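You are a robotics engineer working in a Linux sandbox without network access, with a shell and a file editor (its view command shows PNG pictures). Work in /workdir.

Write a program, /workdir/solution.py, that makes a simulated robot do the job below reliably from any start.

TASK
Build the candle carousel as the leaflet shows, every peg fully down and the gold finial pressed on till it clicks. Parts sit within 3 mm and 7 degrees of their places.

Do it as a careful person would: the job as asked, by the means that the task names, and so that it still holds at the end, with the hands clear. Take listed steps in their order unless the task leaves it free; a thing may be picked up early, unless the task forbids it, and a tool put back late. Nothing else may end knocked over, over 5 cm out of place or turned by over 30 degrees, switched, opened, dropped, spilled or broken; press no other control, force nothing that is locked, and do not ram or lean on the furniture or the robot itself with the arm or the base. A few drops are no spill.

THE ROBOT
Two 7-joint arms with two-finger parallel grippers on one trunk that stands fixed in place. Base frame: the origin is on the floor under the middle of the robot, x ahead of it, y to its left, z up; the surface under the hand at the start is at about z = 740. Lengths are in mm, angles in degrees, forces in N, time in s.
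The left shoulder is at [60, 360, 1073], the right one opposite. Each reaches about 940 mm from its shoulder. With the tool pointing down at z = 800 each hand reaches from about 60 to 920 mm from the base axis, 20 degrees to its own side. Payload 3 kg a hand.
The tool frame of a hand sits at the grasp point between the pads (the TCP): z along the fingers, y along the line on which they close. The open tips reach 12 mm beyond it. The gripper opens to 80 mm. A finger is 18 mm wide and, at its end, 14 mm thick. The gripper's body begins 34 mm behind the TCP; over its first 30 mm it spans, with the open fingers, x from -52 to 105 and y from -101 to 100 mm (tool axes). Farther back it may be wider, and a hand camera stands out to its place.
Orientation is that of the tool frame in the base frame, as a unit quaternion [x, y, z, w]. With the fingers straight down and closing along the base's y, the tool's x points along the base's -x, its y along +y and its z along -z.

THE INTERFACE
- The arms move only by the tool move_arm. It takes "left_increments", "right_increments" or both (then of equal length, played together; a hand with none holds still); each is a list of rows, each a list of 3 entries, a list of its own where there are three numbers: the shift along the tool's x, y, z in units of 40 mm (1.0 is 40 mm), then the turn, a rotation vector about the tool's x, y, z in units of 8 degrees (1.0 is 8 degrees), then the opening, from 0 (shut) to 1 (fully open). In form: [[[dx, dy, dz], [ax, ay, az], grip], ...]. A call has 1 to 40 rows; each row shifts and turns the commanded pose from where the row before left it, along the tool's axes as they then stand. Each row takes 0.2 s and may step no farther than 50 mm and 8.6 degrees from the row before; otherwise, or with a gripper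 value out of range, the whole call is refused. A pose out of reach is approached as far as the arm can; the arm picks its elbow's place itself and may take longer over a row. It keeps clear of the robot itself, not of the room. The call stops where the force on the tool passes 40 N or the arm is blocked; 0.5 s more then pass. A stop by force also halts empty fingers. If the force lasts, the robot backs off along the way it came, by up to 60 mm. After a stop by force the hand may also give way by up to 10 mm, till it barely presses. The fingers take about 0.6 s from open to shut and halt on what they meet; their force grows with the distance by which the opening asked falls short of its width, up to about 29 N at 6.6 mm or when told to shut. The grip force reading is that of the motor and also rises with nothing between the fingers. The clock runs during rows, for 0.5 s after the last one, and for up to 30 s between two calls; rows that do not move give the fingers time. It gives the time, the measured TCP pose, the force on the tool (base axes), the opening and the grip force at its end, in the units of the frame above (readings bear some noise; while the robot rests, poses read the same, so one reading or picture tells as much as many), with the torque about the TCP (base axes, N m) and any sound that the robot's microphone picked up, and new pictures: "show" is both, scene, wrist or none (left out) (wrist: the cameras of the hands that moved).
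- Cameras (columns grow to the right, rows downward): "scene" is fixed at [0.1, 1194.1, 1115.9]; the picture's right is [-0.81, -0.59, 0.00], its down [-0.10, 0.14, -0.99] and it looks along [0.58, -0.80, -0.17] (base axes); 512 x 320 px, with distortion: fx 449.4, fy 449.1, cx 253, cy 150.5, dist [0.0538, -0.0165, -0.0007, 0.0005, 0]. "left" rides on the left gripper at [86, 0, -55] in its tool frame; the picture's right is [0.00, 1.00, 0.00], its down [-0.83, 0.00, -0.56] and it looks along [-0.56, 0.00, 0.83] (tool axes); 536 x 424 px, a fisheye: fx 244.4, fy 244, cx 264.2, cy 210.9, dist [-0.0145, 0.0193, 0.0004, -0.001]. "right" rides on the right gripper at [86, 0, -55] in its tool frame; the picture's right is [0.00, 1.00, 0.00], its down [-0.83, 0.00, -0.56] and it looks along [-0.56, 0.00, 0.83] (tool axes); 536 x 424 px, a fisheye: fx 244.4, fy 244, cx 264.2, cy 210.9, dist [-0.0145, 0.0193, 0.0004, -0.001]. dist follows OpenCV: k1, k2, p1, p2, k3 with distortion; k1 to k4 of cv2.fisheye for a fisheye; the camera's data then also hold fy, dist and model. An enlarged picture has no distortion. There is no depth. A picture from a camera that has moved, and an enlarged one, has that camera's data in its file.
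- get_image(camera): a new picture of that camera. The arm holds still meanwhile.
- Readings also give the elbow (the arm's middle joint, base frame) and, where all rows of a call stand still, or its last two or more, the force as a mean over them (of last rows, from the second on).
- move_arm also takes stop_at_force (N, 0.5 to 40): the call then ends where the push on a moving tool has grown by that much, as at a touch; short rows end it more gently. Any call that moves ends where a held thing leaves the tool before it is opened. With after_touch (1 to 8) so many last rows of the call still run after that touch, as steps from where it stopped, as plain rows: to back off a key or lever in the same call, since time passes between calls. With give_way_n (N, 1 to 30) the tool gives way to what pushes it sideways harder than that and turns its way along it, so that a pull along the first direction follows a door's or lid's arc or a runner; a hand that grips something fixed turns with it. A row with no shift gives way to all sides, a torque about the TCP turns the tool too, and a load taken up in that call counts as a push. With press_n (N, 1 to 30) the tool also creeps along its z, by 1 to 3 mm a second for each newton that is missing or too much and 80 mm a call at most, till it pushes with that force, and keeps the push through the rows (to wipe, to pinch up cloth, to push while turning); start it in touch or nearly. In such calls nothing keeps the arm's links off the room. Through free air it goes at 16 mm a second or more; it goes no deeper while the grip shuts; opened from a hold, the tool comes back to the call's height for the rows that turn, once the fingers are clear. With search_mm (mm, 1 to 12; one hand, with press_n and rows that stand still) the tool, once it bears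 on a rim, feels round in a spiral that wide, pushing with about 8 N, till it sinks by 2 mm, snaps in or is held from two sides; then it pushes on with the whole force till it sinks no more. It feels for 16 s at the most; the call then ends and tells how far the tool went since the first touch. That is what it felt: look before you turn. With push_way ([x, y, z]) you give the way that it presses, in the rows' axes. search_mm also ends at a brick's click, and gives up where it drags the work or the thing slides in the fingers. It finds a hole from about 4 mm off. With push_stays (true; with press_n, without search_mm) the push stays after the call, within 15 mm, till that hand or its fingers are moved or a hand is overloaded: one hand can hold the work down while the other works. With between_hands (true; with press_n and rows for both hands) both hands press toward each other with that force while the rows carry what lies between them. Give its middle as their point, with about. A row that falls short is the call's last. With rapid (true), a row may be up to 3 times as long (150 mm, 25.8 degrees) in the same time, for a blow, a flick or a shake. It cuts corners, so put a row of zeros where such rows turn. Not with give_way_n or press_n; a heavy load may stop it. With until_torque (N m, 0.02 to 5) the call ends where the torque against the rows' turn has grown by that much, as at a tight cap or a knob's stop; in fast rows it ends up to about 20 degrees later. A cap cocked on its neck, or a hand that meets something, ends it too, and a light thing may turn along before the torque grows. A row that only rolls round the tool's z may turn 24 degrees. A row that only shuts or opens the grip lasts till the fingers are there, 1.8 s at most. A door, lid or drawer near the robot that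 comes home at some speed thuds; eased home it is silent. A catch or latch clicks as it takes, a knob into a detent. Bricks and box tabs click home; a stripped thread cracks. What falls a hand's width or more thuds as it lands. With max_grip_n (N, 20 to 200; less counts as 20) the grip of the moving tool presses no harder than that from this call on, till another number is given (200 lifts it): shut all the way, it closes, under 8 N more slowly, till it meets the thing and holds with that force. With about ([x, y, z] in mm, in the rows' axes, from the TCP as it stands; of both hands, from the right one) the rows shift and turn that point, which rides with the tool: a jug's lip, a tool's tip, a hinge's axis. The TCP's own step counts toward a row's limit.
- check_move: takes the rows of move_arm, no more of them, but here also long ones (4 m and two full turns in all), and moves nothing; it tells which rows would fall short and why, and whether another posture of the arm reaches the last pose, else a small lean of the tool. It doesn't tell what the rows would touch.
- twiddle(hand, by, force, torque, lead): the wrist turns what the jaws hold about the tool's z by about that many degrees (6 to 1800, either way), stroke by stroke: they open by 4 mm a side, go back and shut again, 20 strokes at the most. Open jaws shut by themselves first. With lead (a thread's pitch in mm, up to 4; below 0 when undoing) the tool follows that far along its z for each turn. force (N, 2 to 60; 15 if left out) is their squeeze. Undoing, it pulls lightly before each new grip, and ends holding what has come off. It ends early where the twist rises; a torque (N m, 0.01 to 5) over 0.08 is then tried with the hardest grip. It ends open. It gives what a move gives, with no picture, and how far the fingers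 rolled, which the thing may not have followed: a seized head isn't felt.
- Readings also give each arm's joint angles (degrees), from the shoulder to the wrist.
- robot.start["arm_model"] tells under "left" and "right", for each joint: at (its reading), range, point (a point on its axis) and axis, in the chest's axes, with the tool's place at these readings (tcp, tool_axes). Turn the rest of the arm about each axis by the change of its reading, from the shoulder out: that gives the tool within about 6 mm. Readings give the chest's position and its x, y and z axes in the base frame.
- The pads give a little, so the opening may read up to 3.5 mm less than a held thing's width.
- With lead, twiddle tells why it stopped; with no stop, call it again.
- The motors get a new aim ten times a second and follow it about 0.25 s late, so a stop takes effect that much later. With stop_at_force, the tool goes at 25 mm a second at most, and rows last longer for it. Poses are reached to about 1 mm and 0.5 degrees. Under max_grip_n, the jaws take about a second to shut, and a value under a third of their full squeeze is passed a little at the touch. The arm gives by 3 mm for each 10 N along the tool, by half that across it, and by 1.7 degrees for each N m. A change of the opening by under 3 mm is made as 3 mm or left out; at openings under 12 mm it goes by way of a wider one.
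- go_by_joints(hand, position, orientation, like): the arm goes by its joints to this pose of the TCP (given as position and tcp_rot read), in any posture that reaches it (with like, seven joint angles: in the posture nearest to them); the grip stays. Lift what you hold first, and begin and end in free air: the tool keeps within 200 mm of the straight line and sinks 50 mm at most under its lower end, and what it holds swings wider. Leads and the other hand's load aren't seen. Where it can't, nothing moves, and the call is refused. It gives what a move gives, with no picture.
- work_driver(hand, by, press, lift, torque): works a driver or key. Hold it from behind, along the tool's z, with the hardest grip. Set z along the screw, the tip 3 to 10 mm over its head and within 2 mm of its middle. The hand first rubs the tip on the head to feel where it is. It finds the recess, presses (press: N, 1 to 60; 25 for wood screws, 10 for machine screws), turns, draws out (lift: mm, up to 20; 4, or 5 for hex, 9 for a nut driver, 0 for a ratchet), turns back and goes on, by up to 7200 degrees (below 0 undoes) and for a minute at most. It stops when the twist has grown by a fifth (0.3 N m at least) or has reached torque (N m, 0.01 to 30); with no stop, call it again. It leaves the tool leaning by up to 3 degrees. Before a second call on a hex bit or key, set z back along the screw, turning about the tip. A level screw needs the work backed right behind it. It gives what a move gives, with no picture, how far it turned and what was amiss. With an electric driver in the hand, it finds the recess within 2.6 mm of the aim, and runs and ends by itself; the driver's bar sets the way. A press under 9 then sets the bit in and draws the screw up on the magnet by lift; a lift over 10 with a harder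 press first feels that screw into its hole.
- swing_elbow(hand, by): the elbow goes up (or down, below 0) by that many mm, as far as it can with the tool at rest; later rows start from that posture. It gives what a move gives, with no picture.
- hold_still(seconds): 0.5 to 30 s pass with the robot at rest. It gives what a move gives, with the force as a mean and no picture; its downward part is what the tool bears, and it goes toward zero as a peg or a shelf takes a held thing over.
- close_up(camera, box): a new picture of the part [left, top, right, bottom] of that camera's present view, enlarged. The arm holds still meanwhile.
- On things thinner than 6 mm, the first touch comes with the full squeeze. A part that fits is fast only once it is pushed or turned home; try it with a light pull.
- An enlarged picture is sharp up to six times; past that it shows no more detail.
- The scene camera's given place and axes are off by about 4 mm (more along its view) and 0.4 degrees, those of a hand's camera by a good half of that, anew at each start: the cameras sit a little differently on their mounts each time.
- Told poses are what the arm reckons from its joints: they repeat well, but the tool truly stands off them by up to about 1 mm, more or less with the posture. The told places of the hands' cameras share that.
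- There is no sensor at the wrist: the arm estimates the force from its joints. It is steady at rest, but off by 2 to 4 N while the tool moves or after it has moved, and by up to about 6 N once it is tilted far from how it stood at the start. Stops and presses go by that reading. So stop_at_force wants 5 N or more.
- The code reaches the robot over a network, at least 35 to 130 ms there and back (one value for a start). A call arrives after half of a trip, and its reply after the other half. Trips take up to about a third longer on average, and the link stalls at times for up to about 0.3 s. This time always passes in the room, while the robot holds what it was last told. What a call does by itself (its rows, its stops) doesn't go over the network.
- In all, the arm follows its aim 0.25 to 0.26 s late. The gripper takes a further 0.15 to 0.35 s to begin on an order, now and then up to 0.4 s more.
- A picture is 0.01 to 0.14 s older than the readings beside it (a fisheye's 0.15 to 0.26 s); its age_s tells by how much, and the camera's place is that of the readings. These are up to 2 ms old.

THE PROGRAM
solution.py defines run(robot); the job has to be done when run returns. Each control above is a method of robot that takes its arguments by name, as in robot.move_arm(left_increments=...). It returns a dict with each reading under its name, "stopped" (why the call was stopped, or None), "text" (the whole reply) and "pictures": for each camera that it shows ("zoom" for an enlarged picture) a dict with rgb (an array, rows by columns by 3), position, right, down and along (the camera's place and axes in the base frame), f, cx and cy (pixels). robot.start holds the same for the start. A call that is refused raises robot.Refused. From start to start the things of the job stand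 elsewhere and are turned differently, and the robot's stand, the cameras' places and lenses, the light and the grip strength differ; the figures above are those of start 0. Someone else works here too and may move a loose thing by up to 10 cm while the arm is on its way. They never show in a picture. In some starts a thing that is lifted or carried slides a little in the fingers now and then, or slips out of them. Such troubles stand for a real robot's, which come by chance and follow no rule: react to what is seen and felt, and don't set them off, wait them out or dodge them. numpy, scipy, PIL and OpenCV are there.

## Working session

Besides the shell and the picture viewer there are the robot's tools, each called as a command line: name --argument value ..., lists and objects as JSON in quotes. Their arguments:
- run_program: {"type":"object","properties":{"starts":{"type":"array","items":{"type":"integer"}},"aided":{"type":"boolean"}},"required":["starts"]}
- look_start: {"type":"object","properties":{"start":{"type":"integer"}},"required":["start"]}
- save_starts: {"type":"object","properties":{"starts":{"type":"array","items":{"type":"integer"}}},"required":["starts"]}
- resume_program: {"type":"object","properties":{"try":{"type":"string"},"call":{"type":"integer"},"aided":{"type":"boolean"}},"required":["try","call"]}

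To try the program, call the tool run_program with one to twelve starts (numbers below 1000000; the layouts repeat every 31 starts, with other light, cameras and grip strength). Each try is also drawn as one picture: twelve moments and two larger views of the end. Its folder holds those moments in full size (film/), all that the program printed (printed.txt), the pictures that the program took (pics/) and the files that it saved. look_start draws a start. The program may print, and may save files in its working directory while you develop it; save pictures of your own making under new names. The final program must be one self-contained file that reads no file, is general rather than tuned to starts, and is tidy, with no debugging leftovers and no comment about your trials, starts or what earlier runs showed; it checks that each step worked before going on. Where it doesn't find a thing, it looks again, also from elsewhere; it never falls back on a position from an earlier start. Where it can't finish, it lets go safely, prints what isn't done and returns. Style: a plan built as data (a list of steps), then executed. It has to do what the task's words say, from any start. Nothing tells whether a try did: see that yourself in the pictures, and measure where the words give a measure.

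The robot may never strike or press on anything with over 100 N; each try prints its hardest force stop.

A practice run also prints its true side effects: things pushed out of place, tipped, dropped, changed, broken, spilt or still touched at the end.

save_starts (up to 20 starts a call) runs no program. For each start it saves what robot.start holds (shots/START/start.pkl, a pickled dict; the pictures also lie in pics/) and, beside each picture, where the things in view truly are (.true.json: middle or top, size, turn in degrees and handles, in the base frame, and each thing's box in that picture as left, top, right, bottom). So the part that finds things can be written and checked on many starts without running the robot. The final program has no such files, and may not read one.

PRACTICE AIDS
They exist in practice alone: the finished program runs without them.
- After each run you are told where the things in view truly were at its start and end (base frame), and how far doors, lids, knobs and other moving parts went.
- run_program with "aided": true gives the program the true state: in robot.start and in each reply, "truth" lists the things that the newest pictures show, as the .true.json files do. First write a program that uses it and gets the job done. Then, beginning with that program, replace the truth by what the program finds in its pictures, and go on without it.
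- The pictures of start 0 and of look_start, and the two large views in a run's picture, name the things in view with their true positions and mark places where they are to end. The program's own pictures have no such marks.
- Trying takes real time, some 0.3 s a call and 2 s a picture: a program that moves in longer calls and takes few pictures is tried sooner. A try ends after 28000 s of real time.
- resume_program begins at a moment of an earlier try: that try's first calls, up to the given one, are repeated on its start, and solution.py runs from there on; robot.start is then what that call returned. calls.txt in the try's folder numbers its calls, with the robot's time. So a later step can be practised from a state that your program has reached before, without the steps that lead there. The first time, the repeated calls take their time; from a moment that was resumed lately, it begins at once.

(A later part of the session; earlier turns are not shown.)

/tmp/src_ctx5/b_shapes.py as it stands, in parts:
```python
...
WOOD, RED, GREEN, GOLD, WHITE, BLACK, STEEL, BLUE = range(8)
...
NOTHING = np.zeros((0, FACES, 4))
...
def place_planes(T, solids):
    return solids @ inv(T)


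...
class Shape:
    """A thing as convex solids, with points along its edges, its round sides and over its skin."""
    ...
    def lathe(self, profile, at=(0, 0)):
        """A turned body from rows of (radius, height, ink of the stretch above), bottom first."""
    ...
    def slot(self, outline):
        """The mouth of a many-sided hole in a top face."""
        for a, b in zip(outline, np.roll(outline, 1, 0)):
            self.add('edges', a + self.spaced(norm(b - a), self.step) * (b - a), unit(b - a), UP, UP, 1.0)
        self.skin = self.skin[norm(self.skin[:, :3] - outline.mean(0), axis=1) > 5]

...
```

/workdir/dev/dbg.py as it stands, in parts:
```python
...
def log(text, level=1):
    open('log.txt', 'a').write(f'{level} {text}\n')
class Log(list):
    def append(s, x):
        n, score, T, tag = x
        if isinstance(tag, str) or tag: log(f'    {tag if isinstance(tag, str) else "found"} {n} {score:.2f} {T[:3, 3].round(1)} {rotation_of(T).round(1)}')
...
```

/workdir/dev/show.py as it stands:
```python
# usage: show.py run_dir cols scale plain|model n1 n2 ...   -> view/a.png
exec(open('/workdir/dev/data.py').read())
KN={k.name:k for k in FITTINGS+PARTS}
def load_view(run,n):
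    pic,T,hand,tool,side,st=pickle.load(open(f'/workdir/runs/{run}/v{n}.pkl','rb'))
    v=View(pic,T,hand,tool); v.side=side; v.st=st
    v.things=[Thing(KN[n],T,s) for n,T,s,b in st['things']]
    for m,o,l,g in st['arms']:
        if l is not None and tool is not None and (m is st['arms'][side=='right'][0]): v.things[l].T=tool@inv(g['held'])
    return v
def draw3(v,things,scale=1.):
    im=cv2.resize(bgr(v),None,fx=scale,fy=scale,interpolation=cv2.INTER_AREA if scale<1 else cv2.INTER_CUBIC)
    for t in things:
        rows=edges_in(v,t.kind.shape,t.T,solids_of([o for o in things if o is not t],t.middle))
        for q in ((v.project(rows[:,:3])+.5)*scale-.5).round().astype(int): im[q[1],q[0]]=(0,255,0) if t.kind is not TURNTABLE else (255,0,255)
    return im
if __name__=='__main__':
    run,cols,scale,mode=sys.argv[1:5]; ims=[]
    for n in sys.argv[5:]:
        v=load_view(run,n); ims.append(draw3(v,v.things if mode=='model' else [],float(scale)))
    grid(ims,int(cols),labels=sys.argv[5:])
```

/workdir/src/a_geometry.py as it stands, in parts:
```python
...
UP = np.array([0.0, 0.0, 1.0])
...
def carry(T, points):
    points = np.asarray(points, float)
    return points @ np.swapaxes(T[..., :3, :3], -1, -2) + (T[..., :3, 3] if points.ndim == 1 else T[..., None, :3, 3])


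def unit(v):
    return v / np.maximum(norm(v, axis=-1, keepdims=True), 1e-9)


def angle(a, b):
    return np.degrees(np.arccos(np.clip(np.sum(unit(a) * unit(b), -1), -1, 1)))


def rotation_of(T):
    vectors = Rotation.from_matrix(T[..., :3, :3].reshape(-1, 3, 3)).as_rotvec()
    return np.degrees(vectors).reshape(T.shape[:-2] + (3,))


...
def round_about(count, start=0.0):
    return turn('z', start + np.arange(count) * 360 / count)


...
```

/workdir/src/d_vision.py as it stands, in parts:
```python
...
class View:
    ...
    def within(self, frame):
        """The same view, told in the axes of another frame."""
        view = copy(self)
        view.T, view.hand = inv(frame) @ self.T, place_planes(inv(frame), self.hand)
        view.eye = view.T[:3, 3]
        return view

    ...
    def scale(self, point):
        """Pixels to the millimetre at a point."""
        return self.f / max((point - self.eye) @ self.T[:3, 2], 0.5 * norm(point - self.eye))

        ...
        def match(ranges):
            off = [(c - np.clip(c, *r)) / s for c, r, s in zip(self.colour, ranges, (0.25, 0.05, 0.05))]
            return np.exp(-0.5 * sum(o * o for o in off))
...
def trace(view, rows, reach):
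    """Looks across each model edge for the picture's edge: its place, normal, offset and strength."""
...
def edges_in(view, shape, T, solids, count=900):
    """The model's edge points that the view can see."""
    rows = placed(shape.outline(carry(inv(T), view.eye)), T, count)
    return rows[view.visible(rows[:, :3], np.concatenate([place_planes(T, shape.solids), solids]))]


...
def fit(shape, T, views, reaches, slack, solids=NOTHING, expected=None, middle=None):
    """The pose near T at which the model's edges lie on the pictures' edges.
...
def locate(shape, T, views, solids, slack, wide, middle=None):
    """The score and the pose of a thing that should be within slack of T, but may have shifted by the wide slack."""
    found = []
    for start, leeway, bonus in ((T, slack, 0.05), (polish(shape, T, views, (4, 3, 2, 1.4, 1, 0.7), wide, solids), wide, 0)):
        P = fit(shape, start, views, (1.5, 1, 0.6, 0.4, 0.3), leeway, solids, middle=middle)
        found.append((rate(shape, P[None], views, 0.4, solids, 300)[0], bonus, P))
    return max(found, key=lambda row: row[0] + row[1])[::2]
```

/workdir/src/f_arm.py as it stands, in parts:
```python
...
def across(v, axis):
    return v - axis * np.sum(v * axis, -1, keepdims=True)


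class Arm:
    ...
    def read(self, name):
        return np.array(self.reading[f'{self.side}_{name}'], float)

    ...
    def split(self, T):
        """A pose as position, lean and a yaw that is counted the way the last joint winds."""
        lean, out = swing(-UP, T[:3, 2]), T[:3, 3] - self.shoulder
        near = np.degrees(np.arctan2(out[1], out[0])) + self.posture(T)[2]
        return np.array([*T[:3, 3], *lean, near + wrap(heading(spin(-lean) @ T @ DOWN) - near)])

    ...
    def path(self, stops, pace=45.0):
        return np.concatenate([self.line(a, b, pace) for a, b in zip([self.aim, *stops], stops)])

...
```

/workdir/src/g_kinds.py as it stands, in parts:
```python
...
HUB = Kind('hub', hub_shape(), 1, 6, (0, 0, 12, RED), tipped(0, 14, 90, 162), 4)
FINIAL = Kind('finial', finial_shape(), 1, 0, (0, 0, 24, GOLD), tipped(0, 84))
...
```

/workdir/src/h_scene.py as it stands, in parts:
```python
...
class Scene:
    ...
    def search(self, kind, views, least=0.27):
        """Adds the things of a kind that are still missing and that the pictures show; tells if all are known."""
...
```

```bash
cd /workdir && cat dev/lib.py; python3 dev/show.py 023_start0 3 0.9 model 623 627 632 653 660 684
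```

```text
import glob,pickle,json,sys,time
for _f in sorted(glob.glob('/workdir/src/[a-y]_*.py')):
    exec(compile(open(_f).read(),_f,'exec'))
def draw(view,items,solids=None,scale=1.0,im=None):
    if im is None: im=cv2.resize(np.ascontiguousarray(view.picture['rgb'][...,::-1]),None,fx=scale,fy=scale,interpolation=cv2.INTER_CUBIC)
    for shape,T in items:
        rows=shape.outline(carry(inv(T),view.eye)); P=carry(T,rows[:,:3])
        S=place_planes(T,shape.solids)
        if solids is not None: S=np.concatenate([S,solids])
        for u in view.project(P[view.visible(P,S)]):
            q=((u+.5)*scale-.5).round().astype(int); im[q[1],q[0]]=(0,255,0); im[min(q[1]+1,im.shape[0]-1),q[0]]=(255,0,255)
    return im
def grid(ims,cols,path='/workdir/view/a.png',flip=True,labels=None):
    H=max(i.shape[0] for i in ims);W=max(i.shape[1] for i in ims)
    M=np.zeros(((len(ims)+cols-1)//cols*H,cols*W,3),np.uint8)
    for k,i in enumerate(ims):
        i=np.ascontiguousarray(i[::-1,::-1] if flip else i)
        if labels: cv2.putText(i,str(labels[k]),(3,14),0,.45,(0,255,255),1)
        M[k//cols*H:k//cols*H+i.shape[0],k%cols*W:k%cols*W+i.shape[1]]=i
    cv2.imwrite(path,M)
np.set_printoptions(precision=2,suppress=True,linewidth=150)
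```

View /workdir/view/a.png

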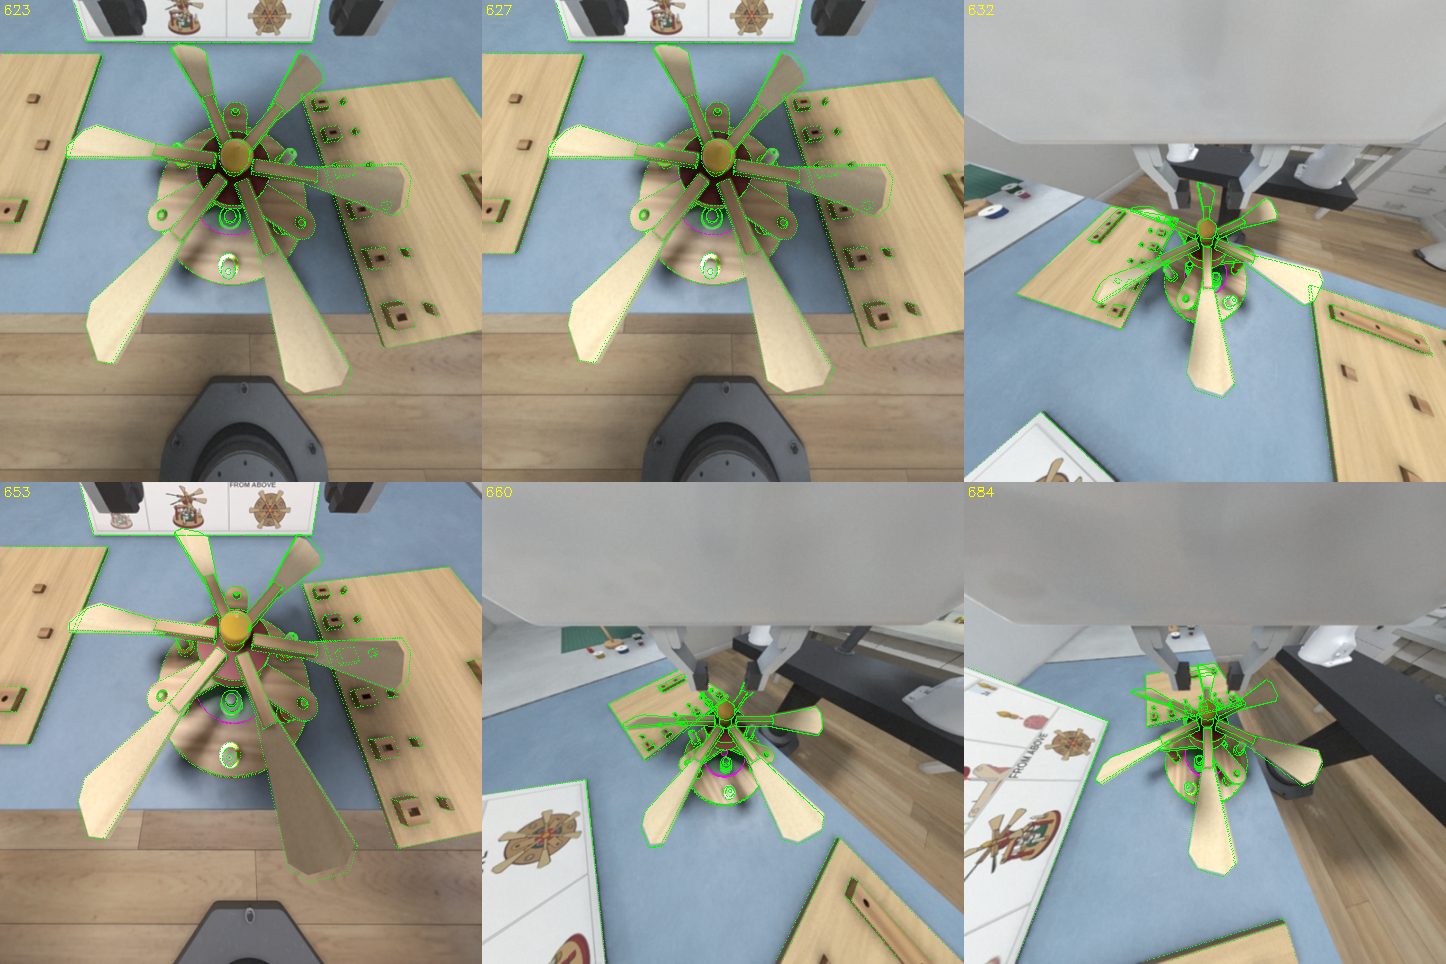

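```bash
cd /workdir && for r in 023_start0 023_start3 023_start28; do echo == $r; grep -h -e ' sweep' -e ' base ' runs/$r/log.txt | cut -c7-90 | awk '{ if ($1=="sweep") {s=$0} else {print $2,$3, "|", s; s=""} }' | sed -e 's/\[0. 0. 0.\]//' | awk '$2<0.42' ; done
```

```text
== 023_start0
plinth 0.40 | 
plinth 0.33 | 
plinth 0.34 | 
plinth 0.34 | 
hub 0.18 | sweep hub 0.00 [32.2 31.7  7.5] 
plinth 0.33 | 
hub 0.25 | sweep hub 0.00 [52.6 52.2  8.5] 
hub 0.10 | sweep hub 0.00 [28.5 28.4  6.5] 
plinth 0.35 | 
hub 0.16 | sweep hub 0.00 [27.5 27.1  6.6] 
== 023_start3
plinth 0.02 | 
turntable 0.41 | sweep turntable 0.00 [42.3 42.3 38.2] 
plinth 0.28 | 
plinth 0.41 | 
hub 0.39 | sweep hub 0.00 [62.2 61.6 19. ] 
plinth 0.28 | 
hub 0.25 | sweep hub 0.00 [55.7 55.3  8.7] 
plinth 0.30 | 
hub 0.25 | sweep hub 0.00 [53.9 53.9  8.7] 
== 023_start28
turntable 0.39 | sweep turntable 0.00 [51.5 51.5 32.2] 
turntable 0.27 | sweep turntable 0.00 [26.6 26.4  7.7] 
turntable 0.25 | sweep turntable 0.00 [24.4 24.4  7.4] 
plinth 0.35 | 
plinth 0.32 | 
plinth 0.37 | 
hub 0.41 | sweep hub 0.00 [50.7 50.7  9.9] 
plinth 0.34 | 
hub 0.39 | sweep hub 0.00 [53.3 53.1 10. ] 
hub 0.17 | sweep hub 0.00 [33.  32.7  8.5] 
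plinth 0.37 | 
hub 0.24 | sweep hub 0.00 [38.1 37.   8.8] 
hub 0.29 | sweep hub 0.00 [39.3 39.3  9.3] 
```

```bash
cd /workdir && for r in 023_start0 023_start3 023_start28 022_start3 022_start16 022_start25; do echo == $r; grep -h -e ' down ' -e 'touch ray' -e 'TROUBLE' runs/$r/log.txt | cut -c7-110 | sed -e 's/\[0. 0. 0.\]//' | awk '{ if ($1=="down" && $2==0 && $3==0 && prev!="touch" && $(NF-3)+0<3 && 0) next; print; prev=$1 }' | grep -B1 -A1 -e touch -e TROUBLE | grep -v '^--'; done
```

```text
== 023_start0
down 0 0  vane 14.17 [ 0.3  0.2 -0. ] 
touch ray [-0.6  -0.31 -0.74] vane 3.73 [-0.6 -0.5 -3.7] 
down 0 0  vane 15.77 [ 0.4  0.5 -0. ] 
touch ray [-0.6  -0.3  -0.74] vane 3.87 [-0.5 -0.4 -3.9] 
down 1.3 0  vane 15.47 [-0.4 -0.5 -0. ] 
touch ray [-0.6  -0.3  -0.74] vane 3.38 [ 3.5  2.4 -0.5] 
down -1.3 0  vane 13.35 [ 0.9  0.3 -0. ] 
touch ray [-0.63 -0.29 -0.72] vane 4.02 [-3.8 -1.2 -4. ] 
down 2.6 0  vane 15.24 [ 0.2  0.4 -0. ] 
touch ray [-0.6  -0.28 -0.75] vane 3.38 [ 4.2  1.7 -0.5] 
down -2.6 0  vane 13.55 [-0.4 -0.6 -0. ] 
touch ray [-0.63 -0.28 -0.72] vane 4.12 [-4.7 -1.4 -4.1] 
down 0 1  vane 15.26 [ 0.1 -0.3 -0. ] 
touch ray [-0.62 -0.27 -0.73] vane 3.98 [-0.8  0.8 -4. ] 
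down 0 -1  vane 15.80 [ 0.2  0.1 -0. ] 
touch ray [-0.62 -0.27 -0.74] vane 3.73 [ 0.5 -0.5 -3.7] 
TROUBLE the vane did not go in 0.00  [0. 0. 0.]
down 0 0  vane 14.38 [-0.1  0.3 -0. ] 
touch ray [-0.63 -0.24 -0.74] vane 3.34 [ 2.3  0.3 -0.5] 
down 0 0  vane 0.28 [ 0.6 -0.1 -0. ] 
down 0 0  vane -2.06 [ 0.7 -0.1 -0. ] 
TROUBLE a part slipped out of the right hand 0.00  [0. 0. 0.]
down 0 0  vane -0.42 [-1.2  0.5 -0. ] 
down 0 0  vane -1.14 [ 0.1 -1.1 -0. ] 
TROUBLE the hub is not where it was 0.00  [0. 0. 0.]
TROUBLE the hub is not where it was 0.00  [0. 0. 0.]
TROUBLE the hub is not where it was 0.00  [0. 0. 0.]
== 023_start3
TROUBLE the plinth is not where it was 0.00  [0. 0. 0.]
down 0 0  turntable 10.85 [ 1.6 -0.4 -0. ] 
touch ray [-0.36 -0.4  -0.85] turntable -0.74 [-1.8  0.1  0.1] 
down 0 0  turntable 0.12 [ 0.1 -0.1 -0. ] 
down 0 0  finial 8.87 [ 0.8 -0.9 -0. ] 
touch ray [-0.41  0.89 -0.21] finial -0.60 [-1.2  2.2  0.4] 
down 0 0  finial 9.22 [-0.   0.6 -0. ] 
touch ray [-0.42  0.88 -0.22] finial 0.39 [ 0.5 -2.4 -0.2] 
down 1.3 0  finial 9.25 [ 0.3 -0.2 -0. ] 
touch ray [-0.41  0.88 -0.22] finial 0.40 [ 0.7 -0.9 -0.3] 
down -1.3 0  finial 1.55 [-0.6 -0.6 -0. ] 
== 023_start28
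down 0 0  snowman 0.21 [-0.1 -0.5 -0. ] 
TROUBLE a part slipped out of the left hand 0.00  [0. 0. 0.]
down 0 0  pillar -0.01 [ 0.5 -0.2 -0. ] 
down 0 0  finial 8.88 [ 0.8  0.1 -0. ] 
touch ray [-0.25  0.97 -0.02] finial -0.01 [-0.9  0.5  0. ] 
down 0 0  finial 9.12 [ 0.1 -0.3 -0. ] 
touch ray [-0.24  0.97 -0.01] finial 0.13 [-0.3  0.2 -0.1] 
down 1.3 0  finial 9.15 [-0.1  0.3 -0. ] 
touch ray [-0.24  0.97 -0.01] finial 0.17 [ 1.  -1.5 -0.2] 
down -1.3 0  finial 8.70 [ 0.4 -0.2 -0. ] 
touch ray [-0.25  0.97  0.  ] finial -0.40 [-1.1  2.   0.4] 
down 2.6 0  finial 8.93 [-0.3  0.2 -0. ] 
touch ray [-0.24  0.97 -0.  ] finial -0.26 [ 0.4 -2.5  0.3] 
down -2.6 0  finial 1.03 [-0.4 -0.2 -0. ] 
down 0 0  vane -2.42 [-0.1 -0.6 -0. ] 
TROUBLE the hub is not where it was 0.00  [0. 0. 0.]
== 022_start3
down 0 0  finial 9.40 [ 1.2  0.4 -0. ] 
touch ray [-0.41  0.89 -0.22] finial 0.10 [-1.2 -0.4  0. ] 
down 0 0  finial 8.54 [-0.4 -0.8 -0. ] 
touch ray [-0.39  0.9  -0.2 ] finial -0.21 [-0.5  2.7  0. ] 
down 0 0  finial 9.36 [-0.6 -0.1 -0. ] 
touch ray [-0.39  0.9  -0.22] finial 0.34 [ 1.9 -2.8  0. ] 
down 1.2 0  finial 9.02 [ 0.4 -0.  -0. ] 
touch ray [-0.4   0.89 -0.21] finial 0.35 [-0.1 -1.1  0. ] 
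down -1.2 0  finial 1.22 [-0.6 -0.2 -0. ] 
down 0 0  vane 0.96 [ 0.1  1.1 -0. ] 
TROUBLE there is no room to lay down a vane 0.00  [0. 0. 0.]
TROUBLE there is no room to lay down a vane 0.00  [0. 0. 0.]
TROUBLE there is no room to lay down a vane 0.00  [0. 0. 0.]
TROUBLE there is no room to lay down a vane 0.00  [0. 0. 0.]
TROUBLE there is no room to lay down a vane 0.00  [0. 0. 0.]
== 022_start16
down 0 0  finial 9.53 [ 0.2  0.4 -0. ] 
touch ray [-0.6   0.76 -0.26] finial 0.49 [ 0.7 -1.2  0. ] 
down 0 0  finial 1.52 [-0.   0.4 -0. ] 
down 0 0  vane 0.00 [ 0.9 -0.3 -0. ] 
TROUBLE the vane does not go fully down 0.00  [0. 0. 0.]
down 0 0  vane -0.73 [ 0.4 -0.1 -0. ] 
down 0 0  vane -0.67 [ 0.  -0.2 -0. ] 
TROUBLE the vane does not go fully down 0.00  [0. 0. 0.]
down 0 0  vane -0.64 [-0.1 -0.3 -0. ] 
TROUBLE there is no way to take a vane 0.00  [0. 0. 0.]
TROUBLE there is no way to take a vane 0.00  [0. 0. 0.]
TROUBLE there is no way to take a vane 0.00  [0. 0. 0.]
== 022_start25
down 0 0  candle -0.23 [ 0.1  0.3 -0. ] 
TROUBLE there is no room for the hand over the plinth 0.00  [0. 0. 0.]
TROUBLE there is no room for the hand over the plinth 0.00  [0. 0. 0.]
TROUBLE there is no room for the hand over the plinth 0.00  [0. 0. 0.]
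TROUBLE there is no room for the hand over the plinth 0.00  [0. 0. 0.]
down 0 0  candle 0.17 [ 0.4  0.4 -0. ] 
down 0 0  vane -1.04 [-0.3 -0.2 -0. ] 
TROUBLE the vane does not go fully down 0.00  [0. 0. 0.]
```

```bash
cd /workdir && cat > dev/t_ray.py <<'EOF'
exec(open('/workdir/dev/show.py').read().split("\nif __name__")[0])
import os,re,collections
res=collections.defaultdict(list)
for run in sorted(os.listdir('/workdir/runs')):
    if run[:3] not in ('020','021','022','023'): continue
    L=open(f'/workdir/runs/{run}/log.txt').read().split('\n')
    for i,l in enumerate(L):
        if ' take ' in l and l.startswith('1 CP'):
            for m in L[i+1:]:
                if 'CP ' in m or 'TROUBLE' in m: break
                k=re.match(r'2   #(\d+) picture',m)
                if k:
                    v=load_view(run,k.group(1)); a=v.st['arms'][v.side=='right']
                    if a[2] is None: break
                    kind=KN[v.st['things'][a[2]][0]]; held=a[3]['held']; vv=v.within(v.tool)
                    if not a[3]['firm']: break
                    sc,T=locate(kind.shape,inv(held),[vv],NOTHING,(0.2,0.1,0.3,2,2,2),(1.5,0.1,3,2,8,2),held[:3,3])
                    p0=carry(inv(held),held[:3,3]); p1=carry(T,held[:3,3]); ray=unit(p0-vv.eye); d=p1-p0
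                    res[kind.name].append((run,k.group(1),sc,d@ray,d@np.cross(ray,(0,1,0)),d[1],*rotation_of(T@held),angle(held[:3,2],-UP)))
                    break
for k,rows in res.items():
    A=np.array([r[2:] for r in rows]); print(k,len(rows),'median',np.median(A,0),'sd',A.std(0))
    if k in('finial','hub','turntable'):
        for r in rows: print('   ',r[:2],np.array(r[2:]))
EOF
python3 dev/t_ray.py
```

```text
Traceback (most recent call last):
  File "/workdir/dev/t_ray.py", line 6, in <module>
    L=open(f'/workdir/runs/{run}/log.txt').read().split('\n')
      ~~~~^^^^^^^^^^^^^^^^^^^^^^^^^^^^^^^^
FileNotFoundError: [Errno 2] No such file or directory: '/workdir/runs/021_start25/log.txt'
```

```bash
cd /workdir && sed -i "s/    if run\[:3\] not in ('020','021','022','023'): continue/    if run[:3] not in ('019','020','021','022','023') or not os.path.exists(f'\/workdir\/runs\/{run}\/log.txt'): continue/" dev/t_ray.py && python3 dev/t_ray.py
```

```text
turntable 12 median [ 0.7   0.14 -0.1  -0.03  0.06 -0.04 -0.12 15.  ] sd [0.02 0.48 0.46 0.04 0.11 0.24 0.19 5.59]
    ('019_start10', '66') [ 0.69 -0.38  0.23 -0.03  0.22 -0.32  0.18 15.  ]
    ('019_start11', '90') [ 0.69 -0.23  0.72  0.02  0.3  -0.39  0.38 15.  ]
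    ('019_start3', '79') [ 0.7   0.31 -0.45 -0.04  0.14  0.1  -0.11 15.  ]
    ('020_start16', '74') [ 0.7   0.27 -0.04  0.01  0.07  0.03 -0.29 15.  ]
    ('020_start25', '74') [ 0.7  -0.44  0.34 -0.03  0.12 -0.05 -0.23 15.  ]
    ('020_start3', '70') [ 0.74 -1.31 -1.14 -0.15  0.05 -0.51 -0.14 15.  ]
    ('022_start16', '75') [ 0.66  0.35 -0.15  0.03  0.02 -0.24  0.15 15.  ]
    ('022_start25', '75') [ 0.72  0.17 -0.13 -0.04 -0.07  0.27 -0.23 15.  ]
    ('022_start3', '71') [ 0.73 -0.01  0.04 -0.04  0.02 -0.03 -0.04 15.  ]
    ('023_start0', '71') [ 0.71  0.22 -0.27 -0.   -0.08  0.27 -0.19 30.  ]
    ('023_start28', '71') [ 0.71  0.55 -0.62 -0.    0.12 -0.22 -0.13 30.  ]
    ('023_start3', '90') [ 0.73  0.11 -0.08 -0.04  0.02  0.13 -0.02 15.  ]
snowman 41 median [ 0.61  0.03 -0.2   0.01 -0.31 -0.43 -0.23 30.  ] sd [0.05 0.78 0.49 0.25 1.32 1.02 1.56 9.4 ]
pillar 49 median [ 0.7  -0.02 -0.07  0.   -0.04  0.24 -0.01 15.  ] sd [ 0.04  0.6   0.45  0.04  0.4   0.49  0.54 36.81]
candle 51 median [ 0.59 -0.08  0.08 -0.   -0.28 -0.11 -0.03 15.  ] sd [ 0.07  1.18  1.87  0.21  1.54  2.17  0.97 39.18]
canopy 8 median [ 0.74  0.06 -0.16 -0.03 -0.01  0.14 -0.12  0.  ] sd [0.04 0.36 0.26 0.01 0.23 0.22 0.26 0.  ]
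hub 8 median [ 0.86 -0.22  0.09  0.   -0.03  0.09  0.13 15.  ] sd [ 0.02  0.43  0.17  0.02  0.17  0.17  0.1  13.91]
    ('019_start10', '719') [ 0.85 -0.5   0.11  0.02  0.17  0.02  0.26  0.  ]
    ('019_start3', '493') [ 0.84 -0.96  0.07 -0.02  0.07 -0.19  0.14  0.  ]
    ('022_start16', '341') [ 0.86 -0.29  0.05  0.02 -0.04  0.37  0.05 15.  ]
    ('022_start25', '360') [ 0.86  0.11 -0.11  0.04 -0.4   0.11 -0.01  0.  ]
    ('022_start3', '347') [ 0.86 -0.79 -0.19 -0.03 -0.05 -0.12  0.12 15.  ]
    ('023_start0', '338') [ 0.86 -0.07  0.4   0.01 -0.04  0.08  0.32 15.  ]
    ('023_start28', '381') [ 0.78  0.44  0.15 -0.01  0.17  0.24  0.22 45.  ]
    ('023_start3', '360') [ 0.86 -0.16  0.23 -0.02 -0.02  0.1   0.1  15.  ]
finial 14 median [ 0.58 -0.09 -0.02  0.01  0.44  0.38 -0.09 45.  ] sd [ 0.05  1.25  0.49  0.22  1.43  2.    1.07 19.64]
    ('019_start10', '745') [ 0.65 -0.11  0.51 -0.01  0.48 -0.65 -0.01 45.  ]
    ('019_start3', '557') [ 0.66 -2.76  1.05  0.26  2.91  3.38 -0.35 45.  ]
    ('019_start3', '594') [ 0.56 -2.14 -0.22  0.16  0.73  4.51  1.37 45.  ]
    ('019_start3', '633') [ 0.56 -3.16  0.87 -0.48 -2.05  3.38 -2.22 45.  ]
    ('019_start3', '671') [ 0.57 -2.16 -0.24  0.11  0.74  4.3   0.58 45.  ]
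    ('019_start3', '710') [ 0.68 -2.09  0.66 -0.22 -1.67 -1.97 -1.5  30.  ]
    ('019_start3', '745') [ 0.61 -0.05  0.32  0.01 -0.03 -0.17 -0.37 30.  ]
    ('019_start3', '782') [ 0.6   0.02 -0.06  0.01  0.24  0.5  -0.61 30.  ]
    ('022_start16', '364') [ 0.61 -0.06 -0.04 -0.01  0.71  0.27  0.07 30.  ]
    ('022_start25', '382') [ 0.54 -0.06 -0.08  0.01 -0.37 -0.71 -1.03 90.  ]
    ('022_start3', '369') [ 0.55 -2.19 -0.01  0.47  2.88  2.3   1.31 30.  ]
    ('023_start0', '360') [ 0.53  0.04 -0.28 -0.    0.06 -0.5   0.01 90.  ]
    ('023_start28', '420') [ 0.55 -0.04 -0.05 -0.    0.41  0.2  -0.16 45.  ]
    ('023_start3', '382') [ 0.64  0.56  1.2   0.34  2.6   2.09  1.83 30.  ]
vane 32 median [ 0.54 -0.01  0.06  0.01 -0.25 -0.75 -0.11 15.  ] sd [0.08 0.58 0.42 0.13 1.02 3.49 0.44 7.35]
```

```bash
cd /workdir && grep -n -A60 'take.*finial' runs/023_start28/log.txt | cut -c1-200 | head -90
```

```text
493:1 CP 396 take  right finial at [ 792. -410.  750.] tilt 9 twist 0 w15 firm False [7.93 0.   2.52] real 986
494-2   #397 t621.9 r n4 [ 786.  -422.6  802.5] F[ 0.7 -0.3 -1.4] w21.9    
495-2   #398 t623.1 r n3 [ 785.4 -422.4  778.3] F[-0.6 -1.1  0.3] w21.9    
496-2   #399 t625.5 r n9 [ 784.1 -426.1  755.5] F[ 0.  -0.3 -0.7] w21.9  {'stop_at_force': 8}  
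497-2   #400 t626.7 r n1 [ 783.4 -425.4  755.7] F[-0.3 -0.9 -0.5] w15.2    
498-2   #401 t628.0 r n3 [ 783.4 -425.9  771.7] F[ 0.1 -0.6 -0.4] w15.2    
499-2   #402 t629.2 r n3 [ 784.  -425.1  802. ] F[ 0.1 -0.9 -0.9] w15.2    
500-2   #403 picture
501-1     grip w15.2 finial 0.56 [-0.1 -0.  -0.2] [-0.3 -0.4  0.1]
502-1 CP 403 lay_down  [ 780. -469.  749.] z [0.   0.99 0.1 ] real 1001
503-2   #405 t633.3 r n11 [ 779.6 -467.3  771.6] F[ 1.3 -1.2  0.6] w15.2    
504-2   #406 t634.7 r n4 [ 779.8 -467.9  756.1] F[-0.1 -1.1  0.4] w15.2  {'stop_at_force': 8}  
505-2   #407 t635.9 r n1 [ 779.9 -467.9  756.2] F[ 0.  -1.1  0.5] w26.0    
506-2   #408 t637.1 r n3 [ 779.5 -464.5  777.6] F[ 0.7 -0.8 -1.1] w26.0    
507-1 CP 408 fetch ['finial']  real 1011
508-2   #410 t640.8 r n12 [ 742.6 -430.   801.5] F[ 2.8 -0.4 -1.3] w40.0    
509-2   #411 picture
510-2   #412 t642.6 r n5 [ 779.6 -430.3  801.2] F[1.  0.5 0.1] w40.0    
511-2   #413 picture
512-1     review finial 0.74 [ 780.6 -469.2  748.8] [-64.9 -63.1 -72.4]
513:1 CP 413 take  right finial at [ 781. -450.  750.] tilt 38 twist 0 w20 firm True [-7.41  0.   26.41] real 1021
514-2   #414 t644.9 r n4 [ 782.1 -429.8  801.4] F[1.6 0.4 0.6] w30.1    
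515-2   #415 t646.1 r n3 [ 781.4 -429.9  776. ] F[ 1.4 -0.6 -0.5] w30.1    
516-2   #416 t648.5 r n9 [ 781.2 -443.9  758.3] F[ 1.  -0.2  1.1] w30.1  {'stop_at_force': 8}  
517-2   #417 t649.7 r n1 [ 781.2 -443.9  758.3] F[ 1.  -0.4  1.5] w19.6    
518-2   #418 t650.9 r n3 [ 781.1 -444.1  774. ] F[ 0.7 -0.3 -1.9] w19.6    
519-2   #419 t652.1 r n3 [ 781.2 -444.3  804.4] F[ 1.3  0.1 -0.5] w19.6    
520-2   #420 picture
521-1     grip w19.6 finial 0.55 [-0.1 -0.2 -0.1] [-0.4  0.2 -0.2]
522-1 CP 420 set_in ['finial'] [689.   3. 893.] tilt 45 blind 0.0 real 1033
523-2   #422 t657.9 r n22 [653.8 -13.4 948.2] F[-0.2 -1.2 -1. ] w19.3 q[  -4   35   31   99   36   51 -107]   
524-2   #423 picture
525-2   #424 t659.7 r n5 [690.2  -3.9 947.5] F[-1.5 -1.3 -1.1] w19.3    
526-2   #425 picture
527-1     grip w19.3 finial 0.49 [-0.7  0.3 -0.4] [ 0.6  1.8 -0. ]
528-1     sweep hub 0.00 [81.8 81.8 67.4] [0. 0. 0.]
529-1     base hub 0.82 [ 0.1  1.4 -0.5] [ 0.1  0.1 -0.2]
530-2   #426 t662.8 r n6 [690.8  -2.2 936. ] F[-1.7 -2.4 -0.2] w19.3    
531-2   #427 t665.1 r n13 [691.6  -2.2 927.7] F[-0.6 -1.9  0.9] w19.3  {'stop_at_force': 5} stopped in row 9 (right hand): the force on the tool changed 
532-3      t: 665.1 | left_position: [619.9, 540.1, 1139.4] | left_tcp_rot: [0.0, 1.0, 0.0, 0.001] | left_ft_force: [2.9, 1.3, -0.6] | left_torque: [-0.17, 0.41, 0.01] | left_width: 34.3 | left_grip_f
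533-2   #428 t666.6 r n8 [691.5  -2.3 927.7] F[-0.6 -2.3  0.3] w19.3  {'stop_at_force': 5} stopped in row 4 (right hand): the force on the tool changed 
534-3      t: 666.6 | left_position: [619.9, 540.0, 1139.4] | left_tcp_rot: [0.0, 1.0, 0.0, 0.001] | left_ft_force: [3.3, 1.3, -0.5] | left_torque: [-0.18, 0.46, 0.0] | left_width: 34.3 | left_grip_fo
535-1     down 0 0  finial 8.88 [ 0.8  0.1 -0. ] [0. 0. 0.]
536-2   #429 picture
537-1     grip w19.3 finial 0.50 [-0.1  0.   0. ] [0.  0.2 0.1]
538-1     sweep hub 0.00 [72.7 72.7 66. ] [0. 0. 0.]
539-1     base hub 0.82 [-0.2  0.8 -0.1] [0.7 0.2 0.1]
540-1     touch ray [-0.25  0.97 -0.02] finial -0.01 [-0.9  0.5  0. ] [0. 0. 0.]
541-2   #430 t669.0 r n5 [690.   -2.  932.7] F[-0.3 -2.9 -1.3] w19.3    
542-2   #431 t670.9 r n11 [690.2  -2.1 927.8] F[-0.8 -2.2  0.5] w19.3  {'stop_at_force': 5} stopped in row 6 (right hand): the force on the tool changed 
543-3      t: 670.9 | left_position: [619.9, 540.1, 1139.4] | left_tcp_rot: [0.0, 1.0, 0.0, 0.001] | left_ft_force: [3.2, 1.3, -0.4] | left_torque: [-0.19, 0.46, 0.0] | left_width: 34.3 | left_grip_fo
544-2   #432 t672.3 r n8 [690.7  -2.2 927.8] F[-0.7 -2.1  0.6] w19.3  {'stop_at_force': 5} stopped in row 4 (right hand): the force on the tool changed 
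545-3      t: 672.3 | left_position: [619.9, 540.1, 1139.4] | left_tcp_rot: [0.0, 1.0, 0.0, 0.001] | left_ft_force: [3.2, 1.3, -0.5] | left_torque: [-0.18, 0.45, 0.0] | left_width: 34.3 | left_grip_fo
546-1     down 0 0  finial 9.12 [ 0.1 -0.3 -0. ] [0. 0. 0.]
547-2   #433 picture
548-1     grip w19.3 finial 0.48 [-0.1  0.  -0. ] [-0.   0.1  0. ]
549-1     sweep hub 0.00 [72.8 72.8 66.7] [0. 0. 0.]
550-1     base hub 0.82 [ 0.2  0.  -0. ] [ 0.8 -0.   0.1]
551-1     touch ray [-0.24  0.97 -0.01] finial 0.13 [-0.3  0.2 -0.1] [0. 0. 0.]
552-2   #434 t674.7 r n5 [689.3  -0.4 932.7] F[-1.6 -1.8 -1. ] w19.3    
553-2   #435 t676.4 r n11 [689.8  -0.3 927.8] F[-1.8 -1.6  0.2] w19.3  {'stop_at_force': 5} stopped in row 5 (right hand): the force on the tool changed 
554-3      t: 676.4 | left_position: [619.9, 540.1, 1139.4] | left_tcp_rot: [0.0, 1.0, 0.0, 0.001] | left_ft_force: [3.1, 1.3, -0.7] | left_torque: [-0.18, 0.42, 0.02] | left_width: 34.3 | left_grip_f
555-2   #436 t677.8 r n8 [690.2  -0.4 927.8] F[-1.3 -1.5  0.3] w19.3  {'stop_at_force': 5} stopped in row 4 (right hand): the force on the tool changed 
556-3      t: 677.8 | left_position: [619.9, 540.1, 1139.4] | left_tcp_rot: [0.0, 1.0, 0.0, 0.001] | left_ft_force: [3.1, 1.3, -0.7] | left_torque: [-0.17, 0.43, 0.02] | left_width: 34.3 | left_grip_f
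557-1     down 1.3 0  finial 9.15 [-0.1  0.3 -0. ] [0. 0. 0.]
558-2   #437 picture
559-1     grip w19.3 finial 0.47 [-0.2 -0.  -0. ] [-0.   0.3  0.1]
560-1     sweep hub 0.00 [72.5 72.5 65.8] [0. 0. 0.]
561-1     base hub 0.81 [ 0.  -0.1 -0. ] [ 0.7  0.6 -0. ]
562-1     touch ray [-0.24  0.97 -0.01] finial 0.17 [ 1.  -1.5 -0.2] [0. 0. 0.]
563-2   #438 t680.1 r n5 [690.7  -3.6 932.6] F[-1.3 -0.4 -0.9] w19.3    
564-2   #439 t681.8 r n11 [691.3  -3.5 927.7] F[-0.6 -2.2  0.7] w19.3  {'stop_at_force': 5} stopped in row 5 (right hand): the force on the tool changed 
565-3      t: 681.8 | left_position: [619.9, 540.1, 1139.4] | left_tcp_rot: [0.0, 1.0, 0.0, 0.001] | left_ft_force: [2.9, 1.3, -0.8] | left_torque: [-0.19, 0.42, 0.0] | left_width: 34.3 | left_grip_fo
566-2   #440 t683.2 r n8 [691.7  -3.5 927.3] F[-0.3 -2.6 -0.1] w19.3  {'stop_at_force': 5} stopped in row 4 (right hand): the force on the tool changed 
567-3      t: 683.2 | left_position: [619.9, 540.1, 1139.4] | left_tcp_rot: [0.0, 1.0, 0.0, 0.001] | left_ft_force: [2.9, 1.3, -0.8] | left_torque: [-0.18, 0.42, 0.0] | left_width: 34.3 | left_grip_fo
568-1     down -1.3 0  finial 8.70 [ 0.4 -0.2 -0. ] [0. 0. 0.]
569-2   #441 picture
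570-1     grip w19.3 finial 0.49 [-0.1 -0.   0. ] [-0.   0.2  0. ]
571-1     sweep hub 0.00 [72.6 72.6 69.4] [0. 0. 0.]
572-1     base hub 0.82 [-0.  -0.4  0.1] [-0.7  0.   0.1]
573-1     touch ray [-0.25  0.97  0.  ] finial -0.40 [-1.1  2.   0.4] [0. 0. 0.]
```

```bash
cd /workdir && python3 dev/show.py 023_start28 3 1.0 model 420 425 429 441 && cp view/a.png view/b.png && python3 dev/show.py 023_start28 3 1.0 plain 420 425 429 && python3 -c "
import cv2,numpy as np
a=cv2.imread('/workdir/view/a.png');b=cv2.imread('/workdir/view/b.png');cv2.imwrite('/workdir/view/a.png',np.vstack([a,b[:b.shape[0]//2]]))"
```

```text
(no output)
```

View /workdir/view/a.png

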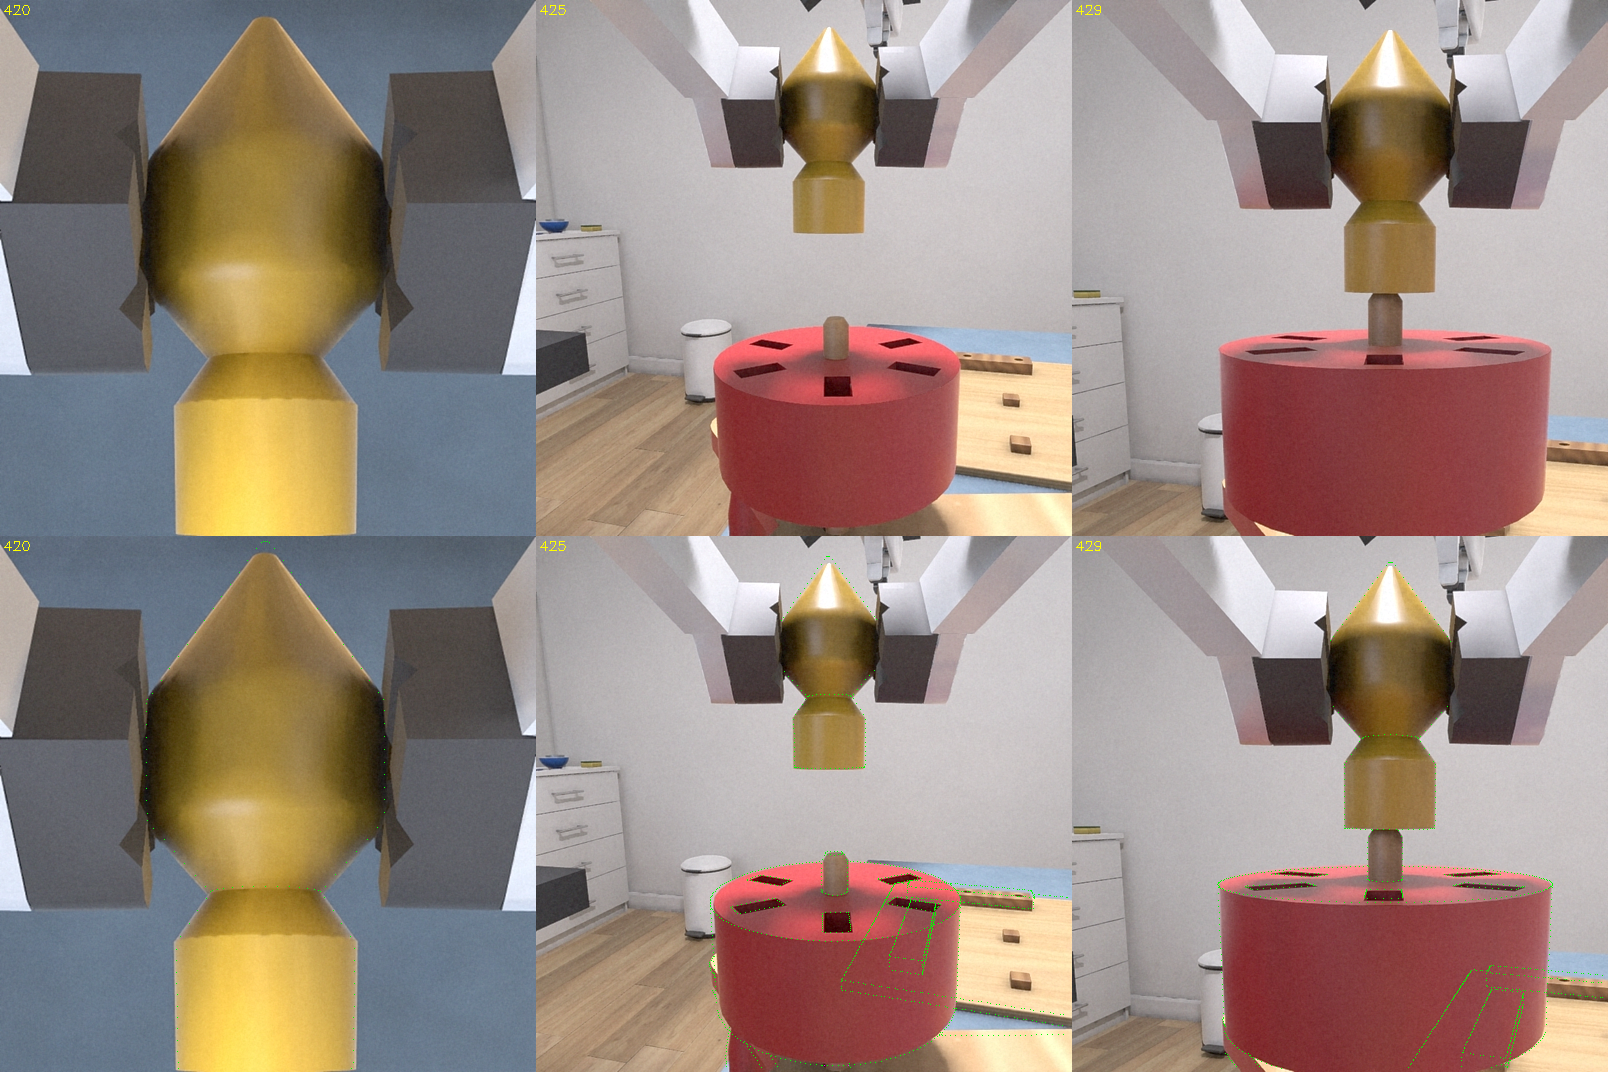

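```bash
cd /workdir && cat > dev/t_hub.py <<'EOF'
exec(open('/workdir/dev/show.py').read().split("\nif __name__")[0])
import os,re
def pairs(pattern,runs=('019','022','023')):
    out=[]
    for run in sorted(os.listdir('/workdir/runs')):
        if run[:3] not in runs or not os.path.exists(f'/workdir/runs/{run}/log.txt'): continue
        L=open(f'/workdir/runs/{run}/log.txt').read().split('\n')
        for i,l in enumerate(L):
            if l.startswith('1 CP') and re.search(pattern,l):
                ns=[]
                for m in L[i+1:]:
                    if 'CP ' in m or 'TROUBLE' in m or len(ns)==2: break
                    k=re.match(r'2   #(\d+) picture',m)
                    if k: ns.append(k.group(1))
                if len(ns)==2: out.append((run,ns))
    return out
def resid(shape,T,views,solids):
    c=0;n=0
    for v in views:
        rows=edges_in(v,shape,T,solids)
        if len(rows)<5: continue
        sc=v.scale(carry(T,shape.middle)); _,_,off,st=trace(v,rows,max(0.4*sc,1.)); c+=np.sum(st/(1+(off/sc/0.12)**2)); n+=len(rows)
    return c/n
if __name__=='__main__':
    P=pairs(r"set_in \['finial'\]")
    for run,ns in P:
        views=[load_view(run,n) for n in ns]; v=views[-1]
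        hub=[t for t in v.things if t.kind is HUB][0]; fin=[t for t in v.things if t.kind is FINIAL][0]
        if v.st['arms'][v.side=='right'][2] is None: continue
        held=v.st['arms'][v.side=='right'][3]['held']
        for w in views: w.hand=np.concatenate([w.hand,place_planes(w.tool@inv(held),FINIAL.shape.solids)])
        ray=unit(across(hub.T[:3,3]-v.eye,UP)); line=f'{run} {ns} '
        for R in (27.4,27.6,27.8,28,28.2):
            sh=Shape(1).lathe([(R,0,RED),(R,24,RED),(3,24,WOOD),(3,31,WOOD),(2,33,WOOD)])
            for T in round_about(6): sh.slot(carry(T,[(13.9,-2.6,24),(24.1,-2.6,24),(24.1,2.6,24),(13.9,2.6,24)]))
            sc,T=locate(sh,hub.T,views,NOTHING,(2,2,.7,1.5,1.5,3),(5,5,.7,1.5,1.5,8))
            T1=fit(sh,T,views[-1:],(.6,.4,.3),(2,2,.7,1.5,1.5,3))
            line+=f'| {R} {resid(sh,T,views,NOTHING):.2f} {(T-hub.T)[:3,3]@ray:.1f} {(T1-T)[:3,3]@ray:.1f} z{T[2,3]:.1f} '
        print(line)
EOF
python3 dev/t_hub.py
```

```text
019_start10 ['750', '752'] | 27.4 0.56 -0.6 -0.2 z869.2 | 27.6 0.67 -0.1 -0.1 z869.1 | 27.8 0.73 0.3 0.1 z868.9 | 28 0.68 0.7 0.2 z868.8 | 28.2 0.62 1.1 0.5 z868.7 
019_start3 ['561', '563'] | 27.4 0.54 -0.2 -0.1 z870.0 | 27.6 0.64 0.2 -0.1 z869.9 | 27.8 0.71 0.5 0.0 z869.8 | 28 0.67 0.9 0.2 z869.6 | 28.2 0.61 1.3 0.3 z869.5 
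019_start3 ['598', '600'] | 27.4 0.51 -1.2 -0.6 z870.0 | 27.6 0.57 -0.8 -0.3 z869.9 | 27.8 0.65 -0.4 0.0 z869.8 | 28 0.65 -0.0 0.2 z869.7 | 28.2 0.58 0.4 0.4 z869.7 
019_start3 ['637', '639'] | 27.4 0.54 -1.1 -0.4 z870.1 | 27.6 0.59 -0.7 -0.2 z870.0 | 27.8 0.66 -0.3 -0.1 z869.9 | 28 0.70 0.1 0.0 z869.8 | 28.2 0.63 0.5 0.2 z869.7 
019_start3 ['675', '677'] | 27.4 0.50 -0.7 -0.1 z870.0 | 27.6 0.55 -0.4 -0.2 z869.9 | 27.8 0.63 0.0 -0.1 z869.8 | 28 0.68 0.4 -0.0 z869.6 | 28.2 0.63 0.8 0.2 z869.5 
019_start3 ['714', '716'] | 27.4 0.37 -1.1 -0.6 z870.1 | 27.6 0.42 -0.7 -0.4 z869.8 | 27.8 0.45 -0.3 -0.3 z869.7 | 28 0.47 0.1 -0.1 z869.7 | 28.2 0.43 0.5 0.2 z869.4 
019_start3 ['749', '751'] | 27.4 0.42 -1.1 -0.6 z870.1 | 27.6 0.45 -0.7 -0.4 z869.8 | 27.8 0.51 -0.3 -0.3 z869.6 | 28 0.52 0.2 -0.1 z869.3 | 28.2 0.46 0.6 0.1 z869.1 
019_start3 ['786', '788'] | 27.4 0.48 -0.5 -0.6 z870.2 | 27.6 0.57 -0.1 -0.2 z870.0 | 27.8 0.64 0.3 0.0 z869.7 | 28 0.67 0.7 0.3 z869.5 | 28.2 0.60 1.1 0.6 z869.3 
022_start16 ['368', '370'] | 27.4 0.50 -0.8 -0.6 z869.7 | 27.6 0.57 -0.4 -0.4 z869.5 | 27.8 0.66 0.0 -0.2 z869.2 | 28 0.75 0.4 -0.0 z869.0 | 28.2 0.67 0.8 0.2 z868.7 
022_start25 ['385', '387'] | 27.4 0.44 0.3 -0.3 z869.1 | 27.6 0.54 0.4 -0.0 z868.5 | 27.8 0.66 0.7 0.1 z867.8 | 28 0.60 1.0 0.3 z867.2 | 28.2 0.42 0.5 1.0 z867.8 
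022_start3 ['372', '374'] | 27.4 0.53 -0.8 -0.2 z870.2 | 27.6 0.63 -0.4 0.0 z869.9 | 27.8 0.64 0.0 0.2 z869.7 | 28 0.58 0.4 0.4 z869.5 | 28.2 0.53 0.8 0.6 z869.3 
023_start0 ['363', '365'] | 27.4 0.57 -0.1 0.0 z870.7 | 27.6 0.71 0.3 0.0 z869.9 | 27.8 0.63 0.7 0.0 z869.2 | 28 0.50 1.1 0.0 z868.4 | 28.2 0.40 0.8 0.8 z868.9 
023_start28 ['423', '425'] | 27.4 0.57 0.2 -0.4 z868.7 | 27.6 0.66 0.5 -0.1 z868.6 | 27.8 0.76 0.9 -0.0 z868.4 | 28 0.71 1.3 0.1 z868.3 | 28.2 0.63 1.7 0.3 z868.1 
023_start3 ['385', '387'] | 27.4 0.49 -0.9 -0.5 z869.8 | 27.6 0.55 -0.5 -0.4 z869.6 | 27.8 0.65 -0.1 -0.2 z869.4 | 28 0.68 0.3 -0.0 z869.2 | 28.2 0.60 0.8 0.2 z868.9 
```

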